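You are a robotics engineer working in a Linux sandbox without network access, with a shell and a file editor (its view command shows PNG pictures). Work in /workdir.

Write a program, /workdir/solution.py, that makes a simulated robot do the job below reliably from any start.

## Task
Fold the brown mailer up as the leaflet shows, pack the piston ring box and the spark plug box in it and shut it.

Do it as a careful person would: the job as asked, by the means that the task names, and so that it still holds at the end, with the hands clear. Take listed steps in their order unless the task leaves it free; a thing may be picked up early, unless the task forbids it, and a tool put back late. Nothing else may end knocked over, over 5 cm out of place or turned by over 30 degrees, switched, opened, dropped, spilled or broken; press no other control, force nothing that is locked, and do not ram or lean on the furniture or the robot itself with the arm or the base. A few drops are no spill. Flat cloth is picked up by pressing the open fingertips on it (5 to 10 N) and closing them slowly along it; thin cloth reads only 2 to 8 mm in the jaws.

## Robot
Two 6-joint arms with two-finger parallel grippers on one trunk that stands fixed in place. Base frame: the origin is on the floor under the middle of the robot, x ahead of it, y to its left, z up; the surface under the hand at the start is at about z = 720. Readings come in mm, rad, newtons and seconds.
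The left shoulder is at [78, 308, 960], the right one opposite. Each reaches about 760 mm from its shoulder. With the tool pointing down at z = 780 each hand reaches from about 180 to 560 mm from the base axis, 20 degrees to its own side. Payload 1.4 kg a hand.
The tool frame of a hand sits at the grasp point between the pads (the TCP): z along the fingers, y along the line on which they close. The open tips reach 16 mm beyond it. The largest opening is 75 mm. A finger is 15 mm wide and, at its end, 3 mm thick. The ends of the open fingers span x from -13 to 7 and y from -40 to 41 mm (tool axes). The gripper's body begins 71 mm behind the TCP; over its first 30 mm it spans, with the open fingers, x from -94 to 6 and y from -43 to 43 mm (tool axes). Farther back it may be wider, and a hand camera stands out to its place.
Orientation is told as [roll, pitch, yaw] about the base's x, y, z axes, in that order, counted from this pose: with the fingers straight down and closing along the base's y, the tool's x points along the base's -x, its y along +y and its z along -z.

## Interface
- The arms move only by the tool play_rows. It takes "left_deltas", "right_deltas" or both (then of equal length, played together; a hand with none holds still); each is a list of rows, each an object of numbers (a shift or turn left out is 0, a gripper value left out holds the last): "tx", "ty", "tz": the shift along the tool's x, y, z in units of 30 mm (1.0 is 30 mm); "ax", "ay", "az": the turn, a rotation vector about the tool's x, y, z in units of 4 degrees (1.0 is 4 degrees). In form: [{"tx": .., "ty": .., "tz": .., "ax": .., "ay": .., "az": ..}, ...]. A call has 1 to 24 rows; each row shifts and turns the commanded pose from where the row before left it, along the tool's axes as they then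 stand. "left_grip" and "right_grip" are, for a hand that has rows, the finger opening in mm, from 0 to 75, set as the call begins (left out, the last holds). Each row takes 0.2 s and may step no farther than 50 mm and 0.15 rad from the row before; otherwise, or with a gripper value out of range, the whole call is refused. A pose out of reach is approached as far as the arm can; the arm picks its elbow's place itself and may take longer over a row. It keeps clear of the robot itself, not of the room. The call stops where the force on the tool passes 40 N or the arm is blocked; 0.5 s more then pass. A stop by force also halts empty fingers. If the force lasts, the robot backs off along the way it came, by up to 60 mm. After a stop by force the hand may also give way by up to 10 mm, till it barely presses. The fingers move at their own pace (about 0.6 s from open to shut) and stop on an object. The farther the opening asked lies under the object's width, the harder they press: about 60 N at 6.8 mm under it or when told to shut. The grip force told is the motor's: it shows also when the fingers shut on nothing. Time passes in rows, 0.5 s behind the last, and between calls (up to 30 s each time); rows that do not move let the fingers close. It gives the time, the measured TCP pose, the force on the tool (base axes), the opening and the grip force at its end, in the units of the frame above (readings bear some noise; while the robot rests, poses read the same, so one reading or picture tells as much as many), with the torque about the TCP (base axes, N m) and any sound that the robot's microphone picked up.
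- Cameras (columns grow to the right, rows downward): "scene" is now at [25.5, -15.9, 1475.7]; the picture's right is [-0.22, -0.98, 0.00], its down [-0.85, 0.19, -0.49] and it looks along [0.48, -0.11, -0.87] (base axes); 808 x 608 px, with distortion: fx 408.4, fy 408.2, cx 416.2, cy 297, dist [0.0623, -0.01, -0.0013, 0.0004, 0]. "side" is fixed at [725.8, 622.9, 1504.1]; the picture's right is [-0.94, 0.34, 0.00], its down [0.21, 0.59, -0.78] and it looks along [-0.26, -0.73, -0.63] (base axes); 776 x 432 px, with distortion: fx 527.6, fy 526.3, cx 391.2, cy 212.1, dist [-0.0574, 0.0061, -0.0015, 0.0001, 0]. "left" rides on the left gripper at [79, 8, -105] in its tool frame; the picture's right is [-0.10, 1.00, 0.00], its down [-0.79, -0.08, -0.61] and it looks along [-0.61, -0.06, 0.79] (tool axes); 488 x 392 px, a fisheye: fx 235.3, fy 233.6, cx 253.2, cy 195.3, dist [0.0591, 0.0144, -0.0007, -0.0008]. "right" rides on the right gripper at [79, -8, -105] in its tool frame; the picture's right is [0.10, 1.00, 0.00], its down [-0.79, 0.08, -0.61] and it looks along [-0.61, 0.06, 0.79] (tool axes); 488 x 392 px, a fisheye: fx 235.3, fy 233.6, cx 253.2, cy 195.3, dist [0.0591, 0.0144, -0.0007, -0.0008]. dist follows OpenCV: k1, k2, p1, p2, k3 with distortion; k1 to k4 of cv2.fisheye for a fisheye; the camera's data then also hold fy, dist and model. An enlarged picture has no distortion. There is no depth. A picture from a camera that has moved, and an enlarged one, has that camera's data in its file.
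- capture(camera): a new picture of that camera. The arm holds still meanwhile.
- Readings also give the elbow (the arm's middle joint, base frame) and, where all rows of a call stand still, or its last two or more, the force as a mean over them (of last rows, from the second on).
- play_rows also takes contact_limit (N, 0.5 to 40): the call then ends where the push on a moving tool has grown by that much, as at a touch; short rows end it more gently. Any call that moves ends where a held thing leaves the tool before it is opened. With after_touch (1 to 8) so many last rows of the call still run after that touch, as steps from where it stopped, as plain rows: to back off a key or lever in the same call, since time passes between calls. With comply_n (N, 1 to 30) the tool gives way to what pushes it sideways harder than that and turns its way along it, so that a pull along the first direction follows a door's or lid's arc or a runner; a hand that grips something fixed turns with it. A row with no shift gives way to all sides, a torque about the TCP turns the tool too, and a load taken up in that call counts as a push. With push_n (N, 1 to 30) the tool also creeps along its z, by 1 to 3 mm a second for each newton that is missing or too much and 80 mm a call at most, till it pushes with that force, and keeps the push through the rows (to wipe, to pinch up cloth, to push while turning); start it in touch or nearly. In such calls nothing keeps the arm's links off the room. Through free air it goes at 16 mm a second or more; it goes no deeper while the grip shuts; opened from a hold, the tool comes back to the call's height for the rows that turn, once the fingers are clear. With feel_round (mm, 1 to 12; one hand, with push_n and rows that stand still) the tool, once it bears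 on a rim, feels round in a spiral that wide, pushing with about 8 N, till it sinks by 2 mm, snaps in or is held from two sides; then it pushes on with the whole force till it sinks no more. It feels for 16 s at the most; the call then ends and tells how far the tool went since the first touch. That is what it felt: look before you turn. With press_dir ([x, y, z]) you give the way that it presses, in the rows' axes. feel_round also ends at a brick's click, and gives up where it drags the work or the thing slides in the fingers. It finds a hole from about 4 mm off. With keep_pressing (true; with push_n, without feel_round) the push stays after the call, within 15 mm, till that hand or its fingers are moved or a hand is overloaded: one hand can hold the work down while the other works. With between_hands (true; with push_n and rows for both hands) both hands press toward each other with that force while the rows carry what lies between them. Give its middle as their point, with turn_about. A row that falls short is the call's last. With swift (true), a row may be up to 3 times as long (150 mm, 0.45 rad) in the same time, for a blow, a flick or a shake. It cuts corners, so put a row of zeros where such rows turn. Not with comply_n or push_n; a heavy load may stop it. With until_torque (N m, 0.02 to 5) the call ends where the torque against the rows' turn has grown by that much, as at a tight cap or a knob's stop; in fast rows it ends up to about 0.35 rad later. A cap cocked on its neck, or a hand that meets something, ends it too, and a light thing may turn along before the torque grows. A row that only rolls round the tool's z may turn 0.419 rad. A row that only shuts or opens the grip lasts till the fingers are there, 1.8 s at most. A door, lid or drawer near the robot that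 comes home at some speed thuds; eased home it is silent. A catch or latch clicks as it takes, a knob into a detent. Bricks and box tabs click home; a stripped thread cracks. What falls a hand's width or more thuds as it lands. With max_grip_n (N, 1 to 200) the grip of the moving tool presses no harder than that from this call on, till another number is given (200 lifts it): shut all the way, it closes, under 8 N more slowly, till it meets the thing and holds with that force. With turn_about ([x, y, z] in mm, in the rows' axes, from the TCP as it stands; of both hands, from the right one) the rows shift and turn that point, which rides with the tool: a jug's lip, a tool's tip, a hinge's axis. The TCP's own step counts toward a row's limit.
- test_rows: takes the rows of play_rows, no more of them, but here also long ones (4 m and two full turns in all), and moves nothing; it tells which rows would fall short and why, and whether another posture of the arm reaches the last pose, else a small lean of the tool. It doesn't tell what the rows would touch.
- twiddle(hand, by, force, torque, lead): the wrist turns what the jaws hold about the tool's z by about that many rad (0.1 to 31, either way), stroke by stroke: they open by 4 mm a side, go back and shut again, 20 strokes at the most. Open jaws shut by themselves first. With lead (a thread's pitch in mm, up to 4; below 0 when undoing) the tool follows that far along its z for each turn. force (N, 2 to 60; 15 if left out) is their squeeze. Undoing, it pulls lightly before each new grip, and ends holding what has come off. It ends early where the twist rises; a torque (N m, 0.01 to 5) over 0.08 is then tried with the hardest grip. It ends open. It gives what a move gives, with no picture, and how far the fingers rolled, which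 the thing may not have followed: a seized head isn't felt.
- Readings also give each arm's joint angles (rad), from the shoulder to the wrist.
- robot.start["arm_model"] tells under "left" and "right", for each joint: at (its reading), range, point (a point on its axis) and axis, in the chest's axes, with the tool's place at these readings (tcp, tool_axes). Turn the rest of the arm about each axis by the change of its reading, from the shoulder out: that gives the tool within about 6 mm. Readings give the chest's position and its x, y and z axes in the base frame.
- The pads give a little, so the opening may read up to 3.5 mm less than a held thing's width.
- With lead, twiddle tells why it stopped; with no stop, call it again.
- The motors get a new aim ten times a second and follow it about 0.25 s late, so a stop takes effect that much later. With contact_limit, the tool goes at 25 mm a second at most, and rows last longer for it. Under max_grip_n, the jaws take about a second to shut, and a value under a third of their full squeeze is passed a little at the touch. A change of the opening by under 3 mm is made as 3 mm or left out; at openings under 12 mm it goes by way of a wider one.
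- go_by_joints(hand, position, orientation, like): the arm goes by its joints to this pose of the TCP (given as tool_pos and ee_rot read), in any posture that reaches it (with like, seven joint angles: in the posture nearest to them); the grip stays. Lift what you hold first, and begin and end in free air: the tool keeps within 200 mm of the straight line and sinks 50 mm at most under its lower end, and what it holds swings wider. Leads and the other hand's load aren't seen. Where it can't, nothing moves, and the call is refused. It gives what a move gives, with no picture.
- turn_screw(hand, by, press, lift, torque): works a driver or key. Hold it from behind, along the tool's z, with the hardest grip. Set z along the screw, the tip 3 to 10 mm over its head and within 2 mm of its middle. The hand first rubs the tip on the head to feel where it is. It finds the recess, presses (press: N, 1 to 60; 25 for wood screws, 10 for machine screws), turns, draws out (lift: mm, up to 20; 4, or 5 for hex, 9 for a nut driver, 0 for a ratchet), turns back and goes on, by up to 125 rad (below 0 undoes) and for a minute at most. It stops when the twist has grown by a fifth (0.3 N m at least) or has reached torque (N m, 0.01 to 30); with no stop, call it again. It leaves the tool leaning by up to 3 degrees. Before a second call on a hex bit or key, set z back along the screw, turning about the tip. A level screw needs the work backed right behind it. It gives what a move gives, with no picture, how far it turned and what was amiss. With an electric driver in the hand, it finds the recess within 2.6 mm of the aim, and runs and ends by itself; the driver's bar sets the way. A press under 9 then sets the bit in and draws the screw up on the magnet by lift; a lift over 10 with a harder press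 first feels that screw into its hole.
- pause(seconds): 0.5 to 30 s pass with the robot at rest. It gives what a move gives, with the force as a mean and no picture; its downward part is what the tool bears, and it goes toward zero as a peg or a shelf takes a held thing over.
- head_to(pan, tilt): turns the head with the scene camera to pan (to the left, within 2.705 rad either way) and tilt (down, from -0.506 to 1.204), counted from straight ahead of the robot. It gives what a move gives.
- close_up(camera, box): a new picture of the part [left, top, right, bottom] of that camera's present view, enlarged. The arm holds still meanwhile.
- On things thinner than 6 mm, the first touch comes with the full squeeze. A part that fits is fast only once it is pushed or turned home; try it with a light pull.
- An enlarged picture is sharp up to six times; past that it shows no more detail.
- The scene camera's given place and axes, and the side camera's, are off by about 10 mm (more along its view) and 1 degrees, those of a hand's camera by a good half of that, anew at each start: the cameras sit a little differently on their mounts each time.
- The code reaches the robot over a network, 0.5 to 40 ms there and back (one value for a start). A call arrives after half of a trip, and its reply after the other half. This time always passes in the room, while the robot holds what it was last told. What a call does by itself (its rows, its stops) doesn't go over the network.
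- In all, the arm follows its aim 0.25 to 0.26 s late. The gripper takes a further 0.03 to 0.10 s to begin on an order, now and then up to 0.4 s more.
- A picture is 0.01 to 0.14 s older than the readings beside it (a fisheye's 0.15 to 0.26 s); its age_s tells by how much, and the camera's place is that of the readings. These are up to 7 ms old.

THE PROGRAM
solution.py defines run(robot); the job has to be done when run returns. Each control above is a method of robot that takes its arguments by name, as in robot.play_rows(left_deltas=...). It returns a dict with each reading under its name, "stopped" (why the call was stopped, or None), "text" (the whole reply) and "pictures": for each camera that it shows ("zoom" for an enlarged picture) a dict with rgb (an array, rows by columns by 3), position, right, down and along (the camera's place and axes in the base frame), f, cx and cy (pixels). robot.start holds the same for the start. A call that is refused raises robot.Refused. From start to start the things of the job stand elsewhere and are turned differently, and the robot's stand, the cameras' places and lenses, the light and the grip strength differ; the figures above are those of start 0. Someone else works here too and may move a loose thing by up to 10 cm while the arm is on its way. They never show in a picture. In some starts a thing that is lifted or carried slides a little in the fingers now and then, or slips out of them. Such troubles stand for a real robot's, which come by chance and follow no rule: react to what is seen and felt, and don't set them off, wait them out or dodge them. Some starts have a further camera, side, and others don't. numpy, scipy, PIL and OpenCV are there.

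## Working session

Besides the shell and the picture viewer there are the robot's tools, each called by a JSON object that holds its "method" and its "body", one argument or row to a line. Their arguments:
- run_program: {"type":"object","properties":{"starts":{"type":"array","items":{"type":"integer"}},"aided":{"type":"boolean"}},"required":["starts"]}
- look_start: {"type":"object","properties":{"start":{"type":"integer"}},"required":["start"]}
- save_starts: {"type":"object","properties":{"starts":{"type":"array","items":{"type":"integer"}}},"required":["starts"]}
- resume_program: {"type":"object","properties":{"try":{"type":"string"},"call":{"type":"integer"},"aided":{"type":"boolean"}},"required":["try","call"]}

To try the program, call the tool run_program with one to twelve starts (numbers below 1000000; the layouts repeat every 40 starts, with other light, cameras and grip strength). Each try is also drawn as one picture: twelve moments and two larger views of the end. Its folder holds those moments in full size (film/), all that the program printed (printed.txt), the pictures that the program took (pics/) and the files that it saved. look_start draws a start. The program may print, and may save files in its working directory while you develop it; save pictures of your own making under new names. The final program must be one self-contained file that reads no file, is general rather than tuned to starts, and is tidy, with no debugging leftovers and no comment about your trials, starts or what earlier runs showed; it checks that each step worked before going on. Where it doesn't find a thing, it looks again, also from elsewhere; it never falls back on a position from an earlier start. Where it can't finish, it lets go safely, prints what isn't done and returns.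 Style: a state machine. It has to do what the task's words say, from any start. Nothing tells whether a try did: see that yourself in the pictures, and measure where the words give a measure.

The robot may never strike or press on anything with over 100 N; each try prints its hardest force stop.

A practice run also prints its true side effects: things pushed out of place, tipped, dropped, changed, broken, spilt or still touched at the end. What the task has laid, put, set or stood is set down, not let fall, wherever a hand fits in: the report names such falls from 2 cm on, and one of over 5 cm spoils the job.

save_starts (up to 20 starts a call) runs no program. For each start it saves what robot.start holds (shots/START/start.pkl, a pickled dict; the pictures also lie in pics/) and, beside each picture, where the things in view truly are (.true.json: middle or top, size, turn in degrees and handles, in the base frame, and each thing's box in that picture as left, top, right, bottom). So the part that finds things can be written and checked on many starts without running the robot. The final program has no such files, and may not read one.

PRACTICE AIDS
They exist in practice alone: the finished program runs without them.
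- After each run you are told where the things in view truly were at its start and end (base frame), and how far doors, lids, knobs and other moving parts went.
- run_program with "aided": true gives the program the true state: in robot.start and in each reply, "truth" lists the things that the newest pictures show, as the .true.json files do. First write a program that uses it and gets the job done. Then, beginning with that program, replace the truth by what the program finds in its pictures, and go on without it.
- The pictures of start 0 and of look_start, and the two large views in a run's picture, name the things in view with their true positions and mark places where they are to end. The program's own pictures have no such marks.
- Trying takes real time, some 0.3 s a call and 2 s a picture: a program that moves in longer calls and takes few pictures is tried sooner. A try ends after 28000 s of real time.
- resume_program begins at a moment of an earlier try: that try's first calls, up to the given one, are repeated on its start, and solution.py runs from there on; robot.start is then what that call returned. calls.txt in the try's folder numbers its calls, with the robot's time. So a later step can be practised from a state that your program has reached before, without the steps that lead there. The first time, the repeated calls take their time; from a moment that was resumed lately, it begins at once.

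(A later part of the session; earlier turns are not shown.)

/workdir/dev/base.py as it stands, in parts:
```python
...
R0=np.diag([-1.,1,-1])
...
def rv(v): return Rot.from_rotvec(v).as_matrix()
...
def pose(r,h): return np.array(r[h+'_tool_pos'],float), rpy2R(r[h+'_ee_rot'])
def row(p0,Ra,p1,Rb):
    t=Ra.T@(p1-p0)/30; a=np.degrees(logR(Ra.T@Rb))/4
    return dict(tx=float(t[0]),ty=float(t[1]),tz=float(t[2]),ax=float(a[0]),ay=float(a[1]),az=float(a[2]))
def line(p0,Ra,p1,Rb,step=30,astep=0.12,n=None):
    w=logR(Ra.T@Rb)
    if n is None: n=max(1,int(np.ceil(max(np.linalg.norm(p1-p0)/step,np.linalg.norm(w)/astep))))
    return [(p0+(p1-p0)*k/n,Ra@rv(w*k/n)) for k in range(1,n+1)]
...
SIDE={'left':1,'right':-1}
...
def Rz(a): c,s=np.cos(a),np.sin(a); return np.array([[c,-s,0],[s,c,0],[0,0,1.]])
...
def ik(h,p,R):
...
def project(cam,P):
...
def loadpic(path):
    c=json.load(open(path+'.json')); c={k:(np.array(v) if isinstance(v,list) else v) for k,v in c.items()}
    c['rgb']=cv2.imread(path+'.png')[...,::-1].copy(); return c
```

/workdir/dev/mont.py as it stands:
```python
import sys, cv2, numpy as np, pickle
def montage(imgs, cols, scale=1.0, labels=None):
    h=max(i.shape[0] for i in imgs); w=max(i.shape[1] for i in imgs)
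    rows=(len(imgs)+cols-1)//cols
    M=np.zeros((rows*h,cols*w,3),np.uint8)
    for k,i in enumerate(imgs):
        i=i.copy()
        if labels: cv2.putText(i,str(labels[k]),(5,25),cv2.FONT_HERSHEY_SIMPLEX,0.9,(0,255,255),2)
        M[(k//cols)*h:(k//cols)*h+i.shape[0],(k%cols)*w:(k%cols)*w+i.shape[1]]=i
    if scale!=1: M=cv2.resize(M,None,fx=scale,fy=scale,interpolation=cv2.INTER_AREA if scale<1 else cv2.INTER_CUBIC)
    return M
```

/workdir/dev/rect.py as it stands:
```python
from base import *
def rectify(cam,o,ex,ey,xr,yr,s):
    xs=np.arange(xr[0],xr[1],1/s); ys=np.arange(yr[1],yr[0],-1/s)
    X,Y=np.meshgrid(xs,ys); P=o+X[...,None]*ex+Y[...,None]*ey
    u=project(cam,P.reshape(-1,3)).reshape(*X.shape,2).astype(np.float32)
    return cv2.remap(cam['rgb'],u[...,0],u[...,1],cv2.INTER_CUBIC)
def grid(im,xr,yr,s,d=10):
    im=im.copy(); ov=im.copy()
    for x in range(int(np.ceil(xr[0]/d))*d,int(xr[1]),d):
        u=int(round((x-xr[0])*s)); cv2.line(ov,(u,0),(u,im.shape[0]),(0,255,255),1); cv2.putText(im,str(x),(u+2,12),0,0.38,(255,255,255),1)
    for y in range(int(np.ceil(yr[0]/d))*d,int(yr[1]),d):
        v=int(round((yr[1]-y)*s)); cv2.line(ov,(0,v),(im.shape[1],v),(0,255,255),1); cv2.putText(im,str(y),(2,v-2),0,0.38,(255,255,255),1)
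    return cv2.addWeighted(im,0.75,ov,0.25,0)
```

View /workdir/view/a.png

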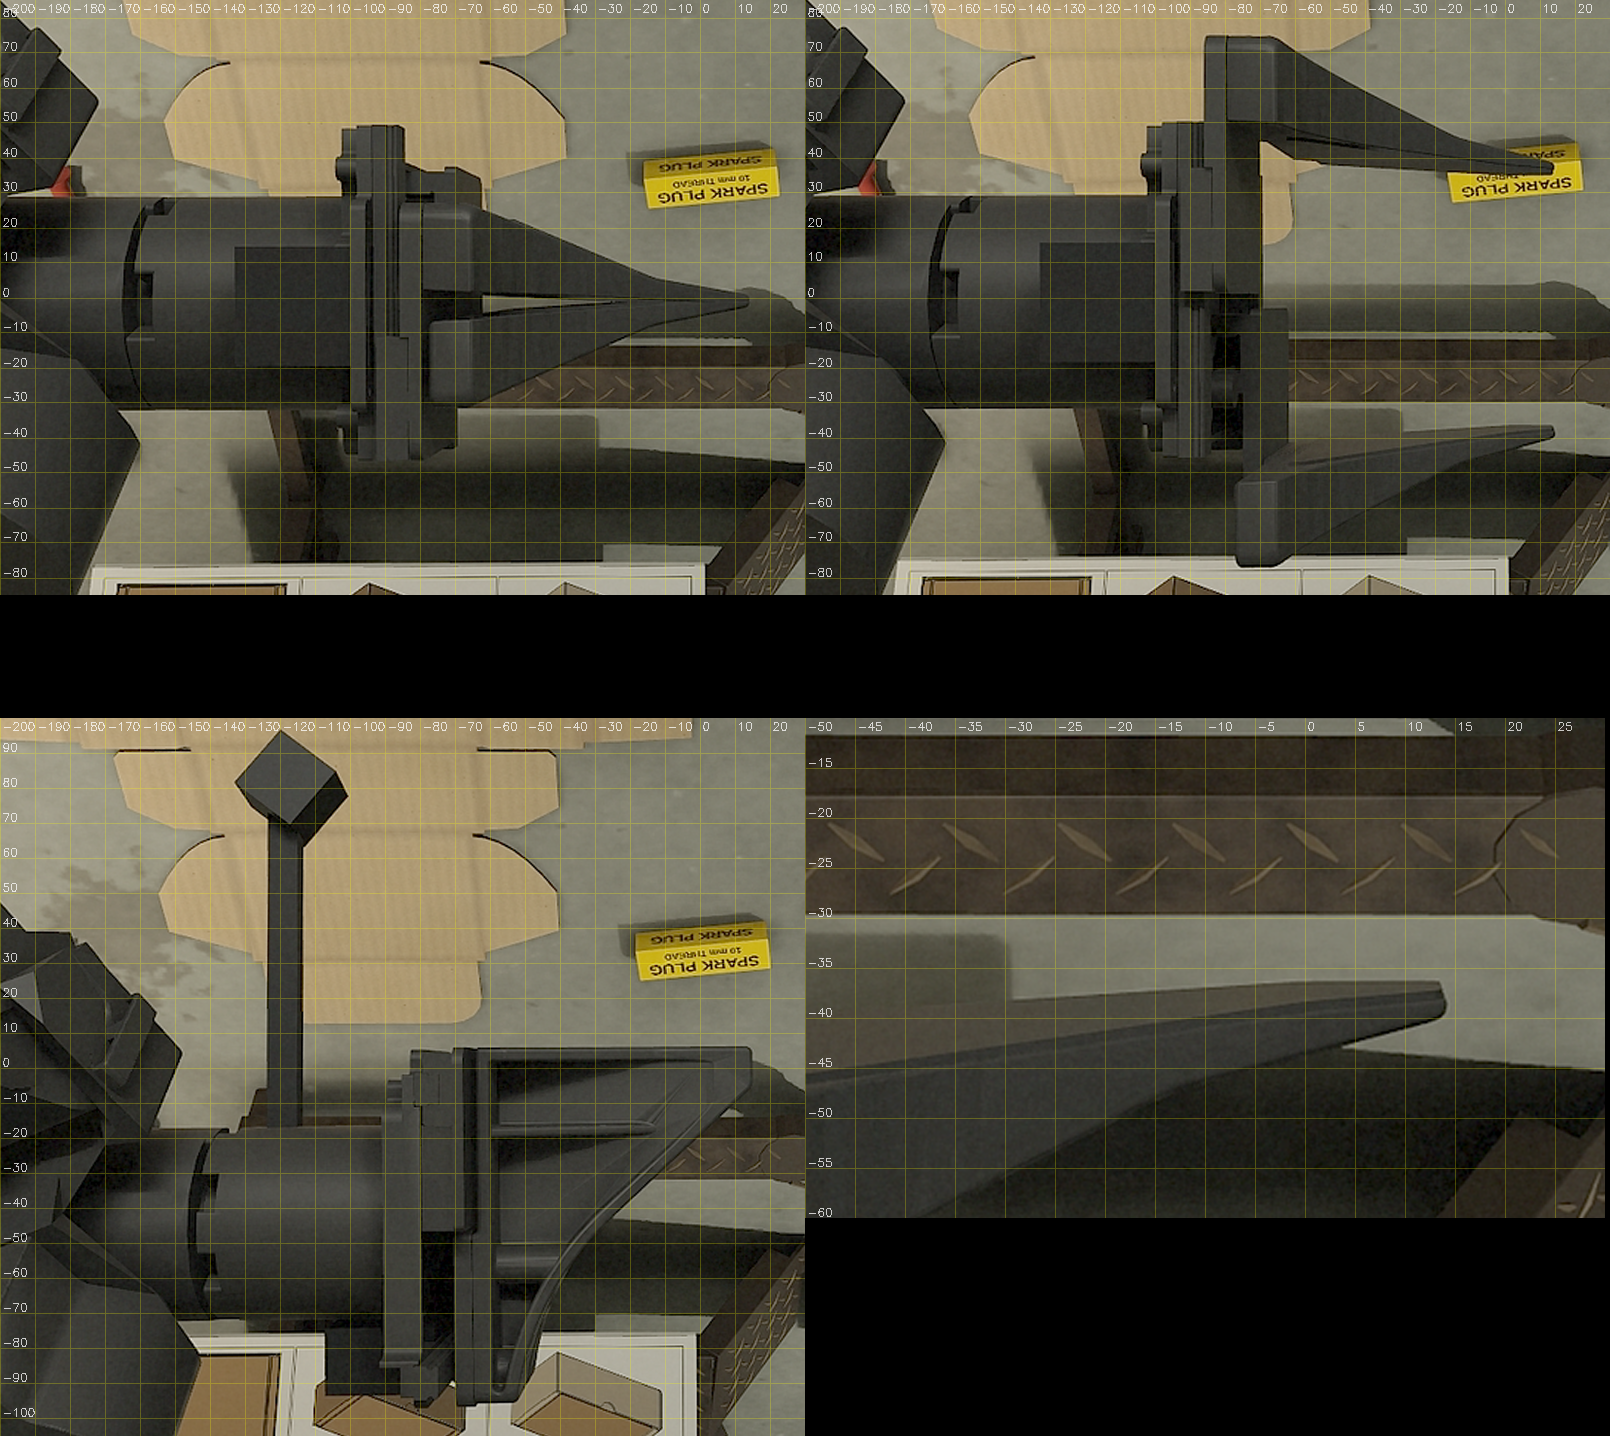

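```bash
cd /workdir
python3 -c "
import sys,glob; sys.path.insert(0,'dev')
from rect import *
from mont import *
a=np.radians(-88.7); R=Rz(a); o=np.array([426.2,-178.8,722.8])
c=loadpic('runs/006_start2/pics/004_zoom')
xr,yr=(-230,230),(-125,275)
im=rectify(c,o,R[:,0],R[:,1],xr,yr,3.4)[...,::-1]
cv2.imwrite('view/a.png',grid(im,xr,yr,3.4,20))
"
```

```text
(no output)
```

View /workdir/view/a.png

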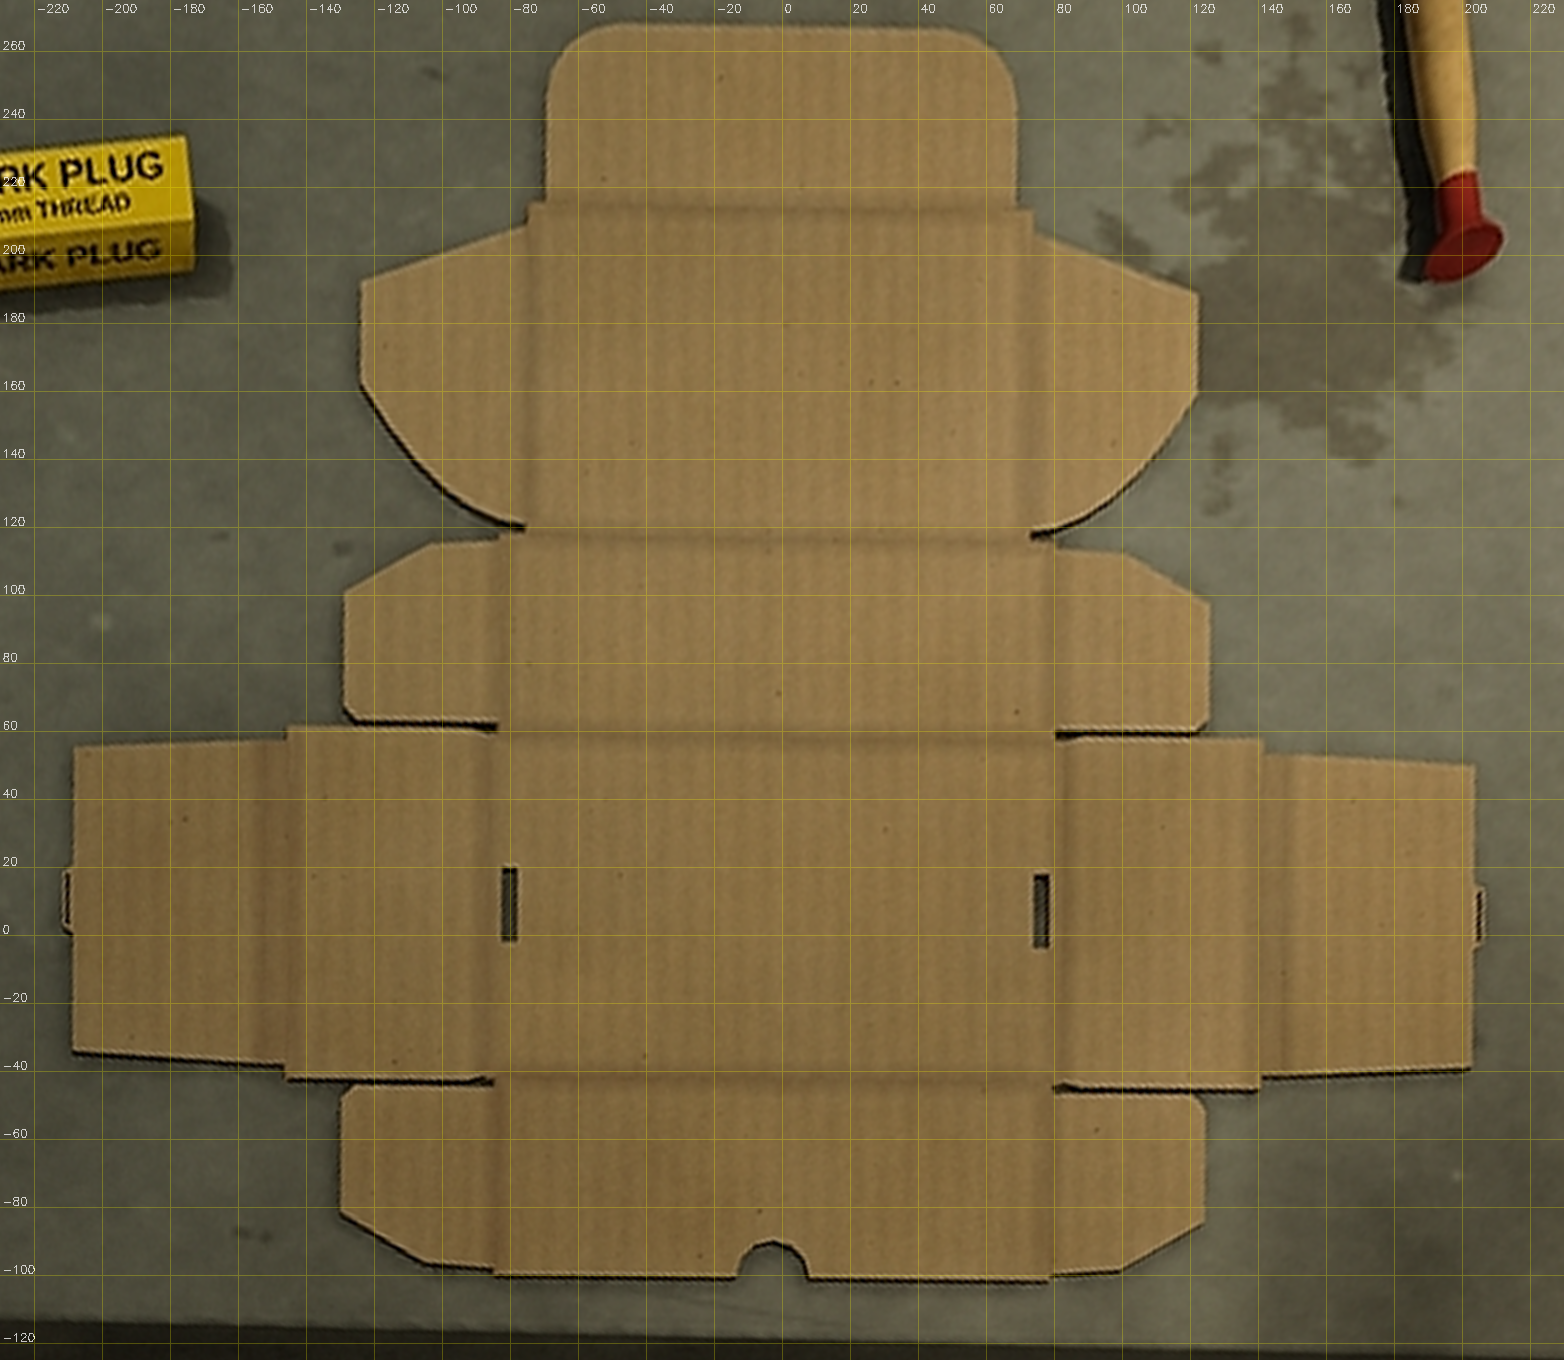

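```bash
cd /workdir; cat > dev/lab.py <<'EOF'
from base import *
import atexit
SHORT={'front wall':'F','back wall':'B','left front ear':'lfe','right front ear':'rfe','left back ear':'lbe','right back ear':'rbe','left outer wall':'lo','right outer wall':'ro','left wall top':'lt','right wall top':'rt','left inner wall':'li','right inner wall':'ri','lid':'lid','tuck flap':'tf','left lid wing':'lw','right lid wing':'rw'}
def unit(v): v=np.array(v,float); return v/np.linalg.norm(v)
def orient(z,x):
    z=unit(z); x=np.array(x,float); x=unit(x-z*(x@z)); return np.c_[x,np.cross(z,x),z]
def lean(az,tilt,cam):
    "tool pointing down, tipped by tilt toward azimuth az; camera side toward azimuth cam (deg)"
    a=np.radians(az); return rv(np.radians(tilt)*np.array([np.sin(a),-np.cos(a),0]))@Rz(np.radians(cam)+np.pi)@R0
TIP=np.array([0,0,15.5])
class Lab:
    def __init__(s,robot,src=None,call=None):
        s.robot=robot; s.r=robot.start; s.n=0; s.hist={}
        if src is None:
            s.cmd={h:pose(s.r,h) for h in SIDE}; s.T={}; s.take(s.r); s.cams=dict(s.r['pictures']); s.frame()
            for c in s.cams: s.cams[c]={k:v for k,v in s.cams[c].items() if k!='rgb'}
        else:
            H=pickle.load(open(f'/workdir/runs/{src}/state.pkl','rb')); s.__dict__.update(pickle.loads(H[call])); s.n=call
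    def save(s):
        s.hist[s.n]=pickle.dumps(dict(cmd=s.cmd,T=s.T,cams=s.cams,o=s.o,B=s.B)); pickle.dump(s.hist,open('state.pkl','wb'))
    def call(s,name,**kw):
        r=getattr(s.robot,name)(**kw); s.n+=1
        if 'clock' in r and 'left_tool_pos' in r: s.r=r
        if 'sound' in r['text'] or 'heard' in r['text']: print('   SOUND',[l for l in r['text'].split('\n') if 'sound' in l or 'heard' in l])
        s.save(); return r
    def take(s,r):
        s.fresh=getattr(s,'fresh',{})
        for t in r.get('truth',[]): s.T[t['name']]=t; s.fresh[t['name']]=t
    def frame(s):
        m=s.T['brown mailer']; s.o=np.array([m['centre'][0],m['centre'][1],720.]); s.B=Rz(np.radians(m['yaw']))
    def W(s,p,R,tip=TIP): 
        R=s.B@R; return s.o+s.B@np.array(p,float)-R@tip,R
    def at(s,h,tip=TIP):
        p,R=pose(s.r,h); return s.B.T@(p+R@tip-s.o)
    def cmdat(s,h,tip=TIP):
        p,R=s.cmd[h]; return s.B.T@(p+R@tip-s.o)
    def play(s,paths,tag='',tip=TIP,**kw):
        n=max(len(P) for P in paths.values())
        for h,P in paths.items():
            for q in P:
                j,m=ik(h,*q)
                if m<0: print('UNREACH',h,tag,m,np.round(j,2).tolist()); raise SystemExit
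        for i in range(0,n,24):
            a={}
            for h,P in paths.items():
                P=list(P)+[P[-1]]*(n-len(P)); rows=[]
                for q in P[i:i+24]: rows.append(row(*s.cmd[h],*q)); s.cmd[h]=q
                a[h+'_deltas']=rows
            r=s.call('play_rows',**a,**kw)
            if r['stopped']: print('STOPPED',r['stopped']); break
        if tag is not None:
            print(f'[{s.n}]',tag,*[f"{h[0]}: cmd{s.cmdat(h,tip)} at{s.at(h,tip)} F{s.B.T@r[h+'_ft_force']} g{r[h+'_finger_gap']}" for h in paths])
        return r
    def path(s,h,pts,step=30,tip=TIP,astep=0.12):
        P=[]; cur=s.cmd[h]
        for p,R in pts:
            nxt=s.W(p,R,tip); a=cur[0]+cur[1]@tip; b=nxt[0]+nxt[1]@tip
            P+=[(x-Q@tip,Q) for x,Q in line(a,cur[1],b,nxt[1],step,astep)]; cur=nxt
        return P
    def go(s,h,pts,tag='',step=30,tip=TIP,grip=None,**kw):
        if grip is not None: kw[h+'_grip']=grip
        return s.play({h:s.path(h,pts,step,tip)},tag,tip,**kw)
    def zoom(s,name,P,half):
        u=project(s.cams[name],s.o+s.B@np.array(P,float))[0]
        r=s.call('close_up',camera=name,box=[int(u[0]-half*1.33),int(u[1]-half),int(u[0]+half*1.33),int(u[1]+half)]); s.take(r); return r
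    def look(s,tag='',P=(0,20,30),half=(95,75),cams=('scene','side')):
        s.fresh={}
        for c in cams:
            if c in ('left','right'): r=s.call('capture',camera=c); s.take(r); im=r['pictures'][c]['rgb']
            else: im=s.zoom(c,P,half[0] if c=='scene' else half[1])['pictures']['zoom']['rgb']
            cv2.imwrite(f'v{s.n:03d}_{tag}_{c}.jpg',im[...,::-1])
        m=s.fresh.get('brown mailer')
        print(f'[{s.n}] LOOK',tag,' '.join(f"{v}={s.fresh['brown mailer '+k]['now']:.0f}" for k,v in SHORT.items() if 'brown mailer '+k in s.fresh and abs(s.fresh['brown mailer '+k]['now'])>0.5), 
              'box',m and (s.B.T@(np.array(m['centre'])-s.o),m['yaw'],m['tilt']))
    def head(s):
        v=s.o+s.B@[0,30,0]-[0,0,1476]
        s.call('head_to',pan=float(np.arctan2(v[1],v[0])),tilt=float(min(1.2,np.arctan2(-v[2],np.hypot(v[0],v[1])))))
        r=s.call('capture',camera='scene'); s.cams['scene']={k:v for k,v in r['pictures']['scene'].items() if k!='rgb'}; s.take(r)
EOF
cat > dev/see.py <<'EOF'
import sys,glob,os; sys.path.insert(0,'/workdir/dev')
from mont import *
run=sorted(glob.glob('/workdir/runs/*'))[-1] if sys.argv[1]=='last' else glob.glob(f'/workdir/runs/{sys.argv[1]}*')[0]
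pat=sys.argv[2] if len(sys.argv)>2 else ''
F=[f for f in sorted(glob.glob(run+'/v*.jpg')) if any(p in os.path.basename(f) for p in pat.split(','))]
if len(sys.argv)>4: F=eval('F['+sys.argv[4]+']')
cols=int(sys.argv[3]) if len(sys.argv)>3 else 3
imgs=[cv2.imread(f) for f in F]
imgs=[cv2.resize(i,(640,int(640*i.shape[0]/i.shape[1])),interpolation=cv2.INTER_AREA) for i in imgs]
imgs=[(255*(i/255.)**0.7).astype(np.uint8) for i in imgs]
M=montage(imgs,cols,1,[os.path.basename(f)[1:-4] for f in F])
k=min(1,1600/M.shape[1],1300/M.shape[0])
cv2.imwrite('/workdir/view/a.png',cv2.resize(M,None,fx=k,fy=k,interpolation=cv2.INTER_AREA)); print(run,len(F))
EOF
cat > solution.py <<'EOF'
import sys,os
sys.path.insert(0,'/workdir/dev')
from lab import *
def run(robot):
    L=Lab(robot); L.head()
    Rp=lean(30,25,210)
    L.go('left',[((-60,10,120),Rp),((-50,10,30),Rp)],'pin above',grip=0)
    L.go('left',[((-50,10,-20),Rp)],'pin',step=10)
    # right hand: front wall, flat side toward the card
    Rr=lean(90,30,0)
    L.go('right',[((50,-120,100),Rr),((50,-117,15),Rr)],'above',grip=0)
    L.go('right',[((50,-117,-4),Rr)],'down',step=5)
    L.look('down',cams=('scene','side','right'))
    L.go('right',[((50,-90,-4),Rr)],'push',step=5)
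    L.look('push')
    L.go('right',[((50,-88,20),Rr)],'lift',step=4)
    L.look('lift')
    for a in (45,70,95,120):
        t=np.radians(a)
        L.go('right',[((50,-50.5-48*np.cos(t),1.4+48*np.sin(t)),Rr)],f'arc{a}',step=6)
        L.look(f'arc{a}')
    L.go('right',[((50,-100,45),Rr),((50,-130,100),Rr)],'back',step=10)
    L.look('rel')
    L.call('pause',seconds=20)
    L.look('rel2')
EOF
```

```text
(no output)
```

{"method": "run_program", "body": {
  "starts": [6],
  "aided": true
}}

```text
start 6: the program ran to its end; ended at 44 s after 33 calls; force stops 0; side effects: spares mailer is still touched; picture: runs/007_start6/film.png
truly, at the start (base frame, mm): brown mailer middle [344.0, -83.0, 721.0], turned -109.0 degrees; piston ring box middle [524.0, 68.0, 728.0], turned 103.0 degrees; brown mailer inside top [348.0, -84.0, 723.0], turned -109.0 degrees; spark plug box middle [433.0, 175.0, 730.0], turned 139.0 degrees; brown mailer right back ear middle [385.0, -207.0, 721.0], turned to 0.0 degrees (shut 90.0, open 0.0); brown mailer right outer wall middle [307.0, -192.0, 721.0], turned to -0.0 degrees (shut 90.0, open 0.0); brown mailer right wall top middle [296.0, -223.0, 721.0], turned to -0.0 degrees (shut 90.0, open 0.0); brown mailer right inner wall middle [286.0, -253.0, 721.0], turned to -0.0 degrees (shut 90.0, open 0.0); brown mailer right lid wing middle [463.0, -225.0, 721.0], turned to 0.0 degrees (shut 90.0, open 0.0); brown mailer back wall middle [420.0, -109.0, 721.0], turned to -0.0 degrees (shut 90.0, open 0.0); brown mailer right front ear middle [236.0, -156.0, 721.0], turned to -0.0 degrees (shut 90.0, open 0.0); brown mailer lid middle [494.0, -134.0, 721.0], turned to -0.0 degrees (shut 90.0, open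 0.0); lapping stick middle [350.0, -370.0, 729.0], turned -127.0 degrees; brown mailer front wall middle [269.0, -57.0, 721.0], turned to 0.0 degrees (shut 90.0, open 0.0); brown mailer tuck flap middle [565.0, -158.0, 721.0], turned to -0.0 degrees (shut 90.0, open 0.0); brown mailer left front ear middle [304.0, 42.0, 721.0], turned to -0.0 degrees (shut 90.0, open 0.0)
truly, at the end (base frame, mm): brown mailer middle [345.0, -83.0, 721.0], turned -109.0 degrees; piston ring box middle [524.0, 68.0, 728.0], turned 103.0 degrees; brown mailer inside top [348.0, -85.0, 723.0], turned -109.0 degrees; spark plug box middle [433.0, 175.0, 730.0], turned 139.0 degrees; brown mailer left outer wall middle [382.0, 26.0, 721.0], turned to 0.0 degrees (shut 90.0, open 0.0); brown mailer left back ear middle [453.0, -10.0, 721.0], turned to 0.0 degrees (shut 90.0, open 0.0); brown mailer left wall top middle [393.0, 57.0, 722.0], turned to -0.0 degrees (shut 90.0, open 0.0); brown mailer back wall middle [420.0, -109.0, 721.0], turned to 0.0 degrees (shut 90.0, open 0.0); brown mailer left front ear middle [304.0, 41.0, 722.0], turned to 0.0 degrees (shut 90.0, open 0.0); brown mailer front wall middle [269.0, -57.0, 722.0], turned to 0.0 degrees (shut 90.0, open 0.0); brown mailer left inner wall middle [403.0, 87.0, 722.0], turned to -0.0 degrees (shut 90.0, open 0.0); brown mailer left lid wing middle [526.0, -44.0, 721.0], turned to 0.0 degrees (shut 90.0, open 0.0); brown mailer lid middle [494.0, -135.0, 722.0], turned to -0.0 degrees (shut 90.0, open 0.0); brown mailer right outer wall middle [307.0, -193.0, 721.0], turned to -0.0 degrees (shut 90.0, open 0.0); brown mailer right back ear middle [385.0, -208.0, 722.0], turned to -0.0 degrees (shut 90.0, open 0.0);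 brown mailer right front ear middle [236.0, -157.0, 722.0], turned to -0.0 degrees (shut 90.0, open 0.0)
truly, parts that move: brown mailer right back ear turns from 90 (shut) to 0 (open) degrees: 0 at the start, 0 to 0 on the way, -0 at the end; brown mailer right outer wall turns from 90 (shut) to 0 (open) degrees: -0 at the start, -0 to -0 on the way, -0 at the end; brown mailer right wall top turns from 90 (shut) to 0 (open) degrees: -0 at the start, -0 to -0 on the way, -0 at the end; brown mailer right inner wall turns from 90 (shut) to 0 (open) degrees: -0 at the start, -0 to -0 on the way, -0 at the end; brown mailer right lid wing turns from 90 (shut) to 0 (open) degrees: 0 at the start, 0 to 0 on the way, 0 at the end; brown mailer back wall turns from 90 (shut) to 0 (open) degrees: -0 at the start, -0 to -0 on the way, 0 at the end; brown mailer right front ear turns from 90 (shut) to 0 (open) degrees: -0 at the start, -0 to -0 on the way, -0 at the end; brown mailer lid turns from 90 (shut) to 0 (open) degrees: -0 at the start, -0 to -0 on the way, -0 at the end
[3] pin above l: cmd[-50.  10.  30.] at[-49.8  14.5  35.7] F[0.9 1.3 0.2] g0.0
[4] pin l: cmd[-50.  10. -20.] at[-49.4  13.2   6.4] F[-4.7 -4.9 12.5] g0.0
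[5] above r: cmd[  50. -117.   15.] at[ 54.9 -99.  118.2] F[-0.2  0.2  1. ] g0.0
[6] down r: cmd[  50. -117.   -4.] at[  55.4 -100.3   97.3] F[ 1.3 -0.1  2.1] g0.0
[9] LOOK down  box (array([0., 0., 1.]), -109.0, 0)
[10] push r: cmd[ 50. -90.  -4.] at[ 59.6 -74.1  94.1] F[-0.3 -0.9 -0.5] g0.0
[12] LOOK push  box (array([0., 0., 1.]), -109.0, 0)
[13] lift r: cmd[ 50. -88.  20.] at[ 64.5 -71.8 114.7] F[-0.7  1.  -0.9] g0.0
[15] LOOK lift  box (array([0., 0., 1.]), -109.0, 0)
[16] arc45 r: cmd[ 50.  -84.4  35.3] at[ 64.7 -67.3 129.4] F[ 0.3 -0.6 -1. ] g0.0
[18] LOOK arc45  box (array([0., 0., 1.]), -109.0, 0)
[19] arc70 r: cmd[ 50.  -66.9  46.5] at[ 68.5 -48.5 138.9] F[-0.7  0.1 -0.4] g0.0
[21] LOOK arc70  box (array([0., 0., 1.]), -109.0, 0)
[22] arc95 r: cmd[ 50.  -46.3  49.2] at[ 72.6 -26.7 141.2] F[-1.4 -0.4 -0.5] g0.0
[24] LOOK arc95  box (array([0., 0., 1.]), -109.0, 0)
[25] arc120 r: cmd[ 50.  -26.5  43. ] at[ 72.  -15.6 140.9] F[ 0.  -0.6 -0.8] g0.0
[27] LOOK arc120  box (array([0., 0., 1.]), -109.0, 0)
[28] back r: cmd[  50. -130.  100.] at[  63.  -101.9  171. ] F[-0.1  0.7 -0.5] g0.0
[30] LOOK rel  box (array([0., 0., 1.]), -109.0, 0)
[33] LOOK rel2  box (array([-0.3,  0.9,  1. ]), -109.0, 0)
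```

```bash
cd /workdir; python3 dev/see.py last down,arc120 3
```

```text
/workdir/runs/007_start6 5
```

View /workdir/view/a.png

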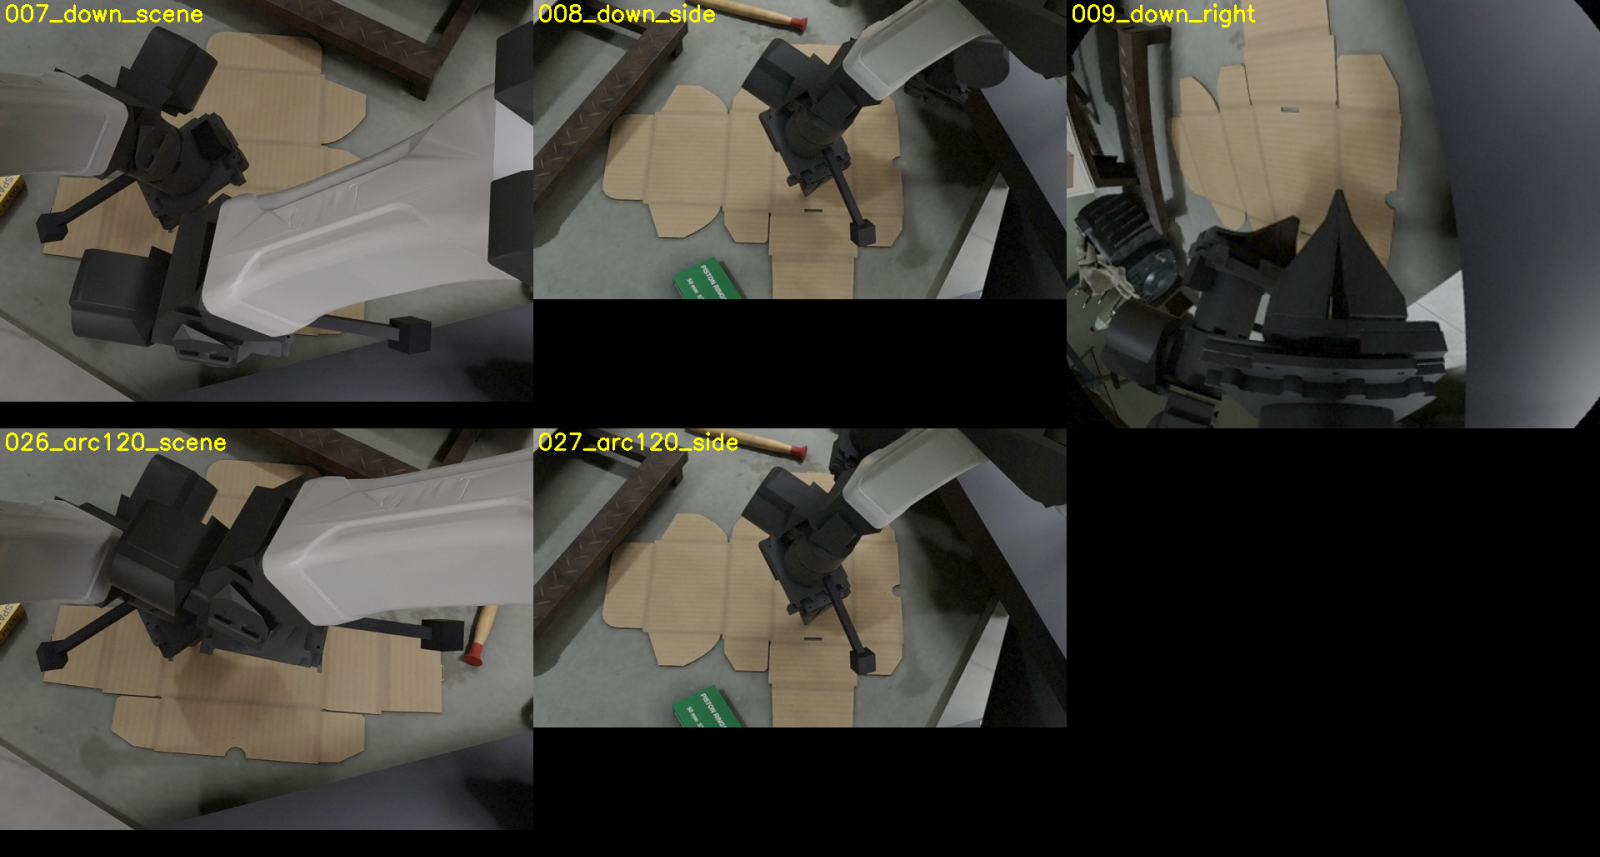

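```bash
cd /workdir; python3 - <<'EOF'
import sys; sys.path.insert(0,'dev')
from base import *
# plate corners from the head camera at several heights
c=pickle.load(open('shots/2/start.pkl','rb'))['pictures']['scene']
def ray(c,u):
    K=np.array([[c['f'],0,c['cx']],[0,c['fy'],c['cy']],[0,0,1]]); x=cv2.undistortPoints(np.array([[u]],float),K,c['dist'])[0,0]
    return x[0]*c['right']+x[1]*c['down']+c['along']
for z in (870,893):
  for u in ((1398-1293,388),(1470-1293,274),(1857-1293,345),(1625-1293,408)):
    u=np.array(u)/0.8; d=ray(c,u); print(z,c['position']+d*(z-c['position'][2])/d[2])
EOF
cat > solution.py <<'EOF'
import sys,os
sys.path.insert(0,'/workdir/dev')
from lab import *
def run(robot):
    L=Lab(robot)
    def test(h,p,R):
        rows=[];cur=L.cmd[h]
        for q in line(*cur,np.array(p,float),R,n=24): rows.append(row(*cur,*q)); cur=q
        r=robot.test_rows(**{h+'_deltas':rows}); print(p,{k:v for k,v in r.items() if k!='pictures'})
    Rr=lean(90,30,0)
    p,R=L.W((50,-117,15),Rr); test('right',p,R)
    test('right',[100,-100,736],R0)
    test('right',[300,-100,736],R0)
    test('right',L.cmd['left'][0],R0)
    test('right',[700,-100,736],R0)
    r=L.go('right',[((50,-120,100),Rr),((50,-117,15),Rr)],'above',grip=0); print(r['text'])
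EOF
```

```text
870 [-67.6 424.  870. ]
870 [160.9 394.  870. ]
870 [ 165.6 -422.3  870. ]
870 [-28.4   5.1 870. ]
893 [-64.2 408.3 893. ]
893 [155.6 379.4 893. ]
893 [ 160.1 -405.7  893. ]
893 [-26.5   5.4 893. ]
```

{"method": "run_program", "body": {
  "starts": [6],
  "aided": true
}}

```text
start 6: the program ran to its end; ended at 3 s after 6 calls; force stops 0; side effects: none; picture: runs/008_start6/film.png
truly, at the start (base frame, mm): brown mailer middle [344.0, -83.0, 721.0], turned -109.0 degrees; piston ring box middle [524.0, 68.0, 728.0], turned 103.0 degrees; brown mailer inside top [348.0, -84.0, 723.0], turned -109.0 degrees; spark plug box middle [433.0, 175.0, 730.0], turned 139.0 degrees; brown mailer right back ear middle [385.0, -207.0, 721.0], turned to 0.0 degrees (shut 90.0, open 0.0); brown mailer right outer wall middle [307.0, -192.0, 721.0], turned to -0.0 degrees (shut 90.0, open 0.0); brown mailer right wall top middle [296.0, -223.0, 721.0], turned to -0.0 degrees (shut 90.0, open 0.0); brown mailer right inner wall middle [286.0, -253.0, 721.0], turned to -0.0 degrees (shut 90.0, open 0.0); brown mailer right lid wing middle [463.0, -225.0, 721.0], turned to 0.0 degrees (shut 90.0, open 0.0); brown mailer back wall middle [420.0, -109.0, 721.0], turned to -0.0 degrees (shut 90.0, open 0.0); brown mailer right front ear middle [236.0, -156.0, 721.0], turned to -0.0 degrees (shut 90.0, open 0.0); brown mailer lid middle [494.0, -134.0, 721.0], turned to -0.0 degrees (shut 90.0, open 0.0); lapping stick middle [350.0, -370.0, 729.0], turned -127.0 degrees; brown mailer front wall middle [269.0, -57.0, 721.0], turned to 0.0 degrees (shut 90.0, open 0.0); brown mailer tuck flap middle [565.0, -158.0, 721.0], turned to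 -0.0 degrees (shut 90.0, open 0.0); brown mailer left front ear middle [304.0, 42.0, 721.0], turned to -0.0 degrees (shut 90.0, open 0.0)
truly, at the end (base frame, mm): brown mailer middle [344.0, -83.0, 721.0], turned -109.0 degrees; piston ring box middle [524.0, 68.0, 728.0], turned 103.0 degrees; brown mailer inside top [348.0, -84.0, 723.0], turned -109.0 degrees; spark plug box middle [433.0, 175.0, 730.0], turned 139.0 degrees; brown mailer right front ear middle [236.0, -156.0, 721.0], turned to -0.0 degrees (shut 90.0, open 0.0); brown mailer front wall middle [269.0, -57.0, 721.0], turned to 0.0 degrees (shut 90.0, open 0.0); brown mailer right outer wall middle [307.0, -192.0, 721.0], turned to -0.0 degrees (shut 90.0, open 0.0); brown mailer right wall top middle [296.0, -223.0, 721.0], turned to -0.0 degrees (shut 90.0, open 0.0); brown mailer left front ear middle [304.0, 42.0, 721.0], turned to -0.0 degrees (shut 90.0, open 0.0); brown mailer right inner wall middle [286.0, -253.0, 721.0], turned to -0.0 degrees (shut 90.0, open 0.0); brown mailer right back ear middle [385.0, -207.0, 721.0], turned to 0.0 degrees (shut 90.0, open 0.0); brown mailer back wall middle [420.0, -109.0, 721.0], turned to -0.0 degrees (shut 90.0, open 0.0); brown mailer left outer wall middle [382.0, 27.0, 721.0], turned to -0.0 degrees (shut 90.0, open 0.0); brown mailer left wall top middle [392.0, 58.0, 721.0], turned to -0.0 degrees (shut 90.0, open 0.0); brown mailer left back ear middle [452.0, -9.0, 721.0], turned to 0.0 degrees (shut 90.0, open 0.0); brown mailer left inner wall middle [403.0, 88.0, 721.0], turned to -0.0 degrees (shut 90.0, open 0.0)
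truly, parts that move: brown mailer right back ear turns from 90 (shut) to 0 (open) degrees: 0 at the start, 0 to 0 on the way, 0 at the end; brown mailer right outer wall turns from 90 (shut) to 0 (open) degrees: -0 at the start, -0 to -0 on the way, -0 at the end; brown mailer right wall top turns from 90 (shut) to 0 (open) degrees: -0 at the start, -0 to -0 on the way, -0 at the end; brown mailer right inner wall turns from 90 (shut) to 0 (open) degrees: -0 at the start, -0 to -0 on the way, -0 at the end; brown mailer right lid wing turns from 90 (shut) to 0 (open) degrees: 0 at the start, 0 to 0 on the way, 0 at the end; brown mailer back wall turns from 90 (shut) to 0 (open) degrees: -0 at the start, -0 to -0 on the way, -0 at the end; brown mailer right front ear turns from 90 (shut) to 0 (open) degrees: -0 at the start, -0 to -0 on the way, -0 at the end; brown mailer lid turns from 90 (shut) to 0 (open) degrees: -0 at the start, -0 to -0 on the way, -0 at the end
'axis': [-0.95, 0.32, 0.0], 'pivot': [468.0, -204.0, 721.0], 'now': 0.0, 'shut_open': [90.0, 0.0]}, {'name': 'brown mailer back wall', 'centre': [420.0, -109.0, 721.0], 'moves': 'turns', 'axis': [-0.32, -0.95, 0.0], 'pivot': [392.0, -99.0, 721.0], 'now': -0.0, 'shut_open': [90.0, 0.0]}, {'name': 'brown mailer right front ear', 'centre': [236.0, -156.0, 721.0], 'handles': [[234.0, -173.0, 721.0]], 'moves': 'turns', 'axis': [-0.95, 0.32, 0.0], 'pivot': [241.0, -135.0, 721.0], 'now': -0.0, 'shut_open': [90.0, 0.0]}, {'name': 'brown mailer lid', 'centre': [494.0, -134.0, 721.0], 'moves': 'turns', 'axis': [-0.32, -0.95, 0.0], 'pivot': [448.0, -118.0, 721.0], 'now': -0.0, 'shut_open': [90.0, 0.0]}, {'name': 'lapping stick', 'centre': [350.0, -370.0, 729.0], 'size': [21.0, 21.0, 180.0], 'yaw': -127.0, 'tilt':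 91, 'foot_top_z': [713.0, 744.0]}, {'name': 'brown mailer front wall', 'centre': [269.0, -57.0, 721.0], 'moves': 'turns', 'axis': [0.32, 0.95, 0.0], 'pivot': [296.0, -66.0, 721.0], 'now': 0.0, 'shut_open': [90.0, 0.0]}, {'name': 'brown mailer tuck flap', 'centre': [565.0, -158.0, 721.0], 'handles': [[582.0, -164.0, 721.0]], 'moves': 'turns', 'axis': [-0.32, -0.95, 0.0], 'pivot': [540.0, -150.0, 721.0], 'now': -0.0, 'shut_open': [90.0, 0.0]}, {'name': 'brown mailer left front ear', 'centre': [304.0, 42.0, 721.0], 'handles': [[313.0, 56.0, 721.0]], 'moves': 'turns', 'axis': [0.95, -0.32, 0.0], 'pivot': [295.0, 21.0, 721.0], 'now': -0.0, 'shut_open': [90.0, 0.0]}]}
[1] above r: cmd[  50. -117.   15.] at[ 54.5 -97.7 117.5] F[2.  0.7 0.1] g0.0
clock: 3.0
left_tool_pos: [299.1, 150.1, 1016.4]
left_ee_rot: [0.004, -0.004, -0.002]
left_ft_force: [1.1, -0.1, -0.1]
left_wrist_torque: [0.01, -0.01, 0.02]
left_finger_gap: 75.1
left_grip_force: 0.1
left_joint angles: [0.489, 0.194, 0.0, 1.468, 1.48, 1.574, 0.487]
left_elbow: [121.9, 266.9, 1219.1]
right_tool_pos: [227.6, -100.1, 851.4]
right_ee_rot: [-0.454, -0.049, 1.072]
right_ft_force: [0.0, -2.1, 0.1]
right_wrist_torque: [0.0, 0.02, 0.01]
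right_finger_gap: 0.0
right_grip_force: 36.4
right_joint angles: [1.145, 0.237, 0.0, 2.161, 0.731, 2.026, 0.082]
right_elbow: [93.8, -225.1, 1217.0]
right hand out of reach, approached as far as the arm can: row 11 (row 11: the arm would meet the robot's body; short by 12.0 mm and 0.07 rad)
right joints allow a turn about the tool's z of: [2.094, -0.873]
chest position: [0.2, 0.3, 960.0]
chest axes: [[1.0, 0.0, 0.0], [0.0, 1.0, 0.0], [0.0, 0.0, 1.0]]
head pan, tilt: [-0.066, 1.119]
```

```bash
cd /workdir; grep -a '^\[\|^\[' runs/008_start6/printed.txt | sed "s/'truth'.*//" | cut -c1-900
```

```text
[209.8 -89.7 748.4] {'stopped': None, 'text': "right hand would fall short: row 20, 21, 22, 23, 24 (row 20: the arm would meet the robot's body; short by 5.0 mm and 0.017 rad; no clear posture reaches the last pose from here)", 'right hand would fall short': "row 20, 21, 22, 23, 24 (row 20: the arm would meet the robot's body; short by 5.0 mm and 0.017 rad; no clear posture reaches the last pose from here)", 
[100, -100, 736] {'stopped': None, 'text': "right hand would fall short: row 18, 19, 20, 21, 22, 23, 24 (row 18: the arm would meet the robot's body; short by 6.0 mm and 0.0 rad; no clear posture reaches the last pose from here)", 'right hand would fall short': "row 18, 19, 20, 21, 22, 23, 24 (row 18: the arm would meet the robot's body; short by 6.0 mm and 0.0 rad; no clear posture reaches the last pose from here)", 
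[300, -100, 736] {'stopped': None, 'text': 'every row is in reach', 'every row is in reach': '', 
[ 299.   149.9 1016.4] {'stopped': None, 'text': 'right hand would fall short: row 13, 14, 15, 16, 17, 18, 19, 20, 21, 22, 23, 24 (row 13: joint 4 at its end (1 is at the shoulder); short by 9.0 mm and 0.0 rad; no clear posture reaches the last pose from here)', 'right hand would fall short': 'row 13, 14, 15, 16, 17, 18, 19, 20, 21, 22, 23, 24 (row 13: joint 4 at its end (1 is at the shoulder); short by 9.0 mm and 0.0 rad; no clear posture reaches the last pose from here)', 
[700, -100, 736] {'stopped': None, 'text': 'right hand would fall short: row 11, 12, 13, 14, 15, 16, 17, 18, 19, 20, 21, 22, 23, 24 (row 11: joint 4 at its end (1 is at the shoulder); short by 8.0 mm and 0.0 rad; no clear posture reaches the last pose from here)', 'right hand would fall short': 'row 11, 12, 13, 14, 15, 16, 17, 18, 19, 20, 21, 22, 23, 24 (row 11: joint 4 at its end (1 is at the shoulder); short by 8.0 mm and 0.0 rad; no clear posture reaches the last pose from here)', 
[1] above r: cmd[  50. -117.   15.] at[ 54.5 -97.7 117.5] F[2.  0.7 0.1] g0.0
```

```bash
cd /workdir
python3 - <<'EOF'
import sys; sys.path.insert(0,'dev')
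from rect import *
from mont import *
out=[]
for s in range(30):
    c=pickle.load(open(f'shots/{s}/start.pkl','rb'))['pictures']['scene']
    xr,yr=(-550,450),(50,850)
    im=rectify(c,np.array([0,0,720.]),np.array([0,-1.,0]),np.array([1.,0,0]),(-450,550),yr,0.32)[...,::-1]
    im=(255*(im/255.)**0.7).astype(np.uint8)
    def px(x,y): return int((450-y)*0.32),int((850-x)*0.32)
    cv2.line(im,px(160,410),px(160,-410),(0,0,255),1); cv2.line(im,px(850,0),px(50,0),(255,255,0),1); cv2.line(im,px(400,450),px(400,-550),(255,255,0),1)
    out.append(im)
cv2.imwrite('view/a.png',montage(out,5,1,list(range(30))))
EOF
```

```text
(no output)
```

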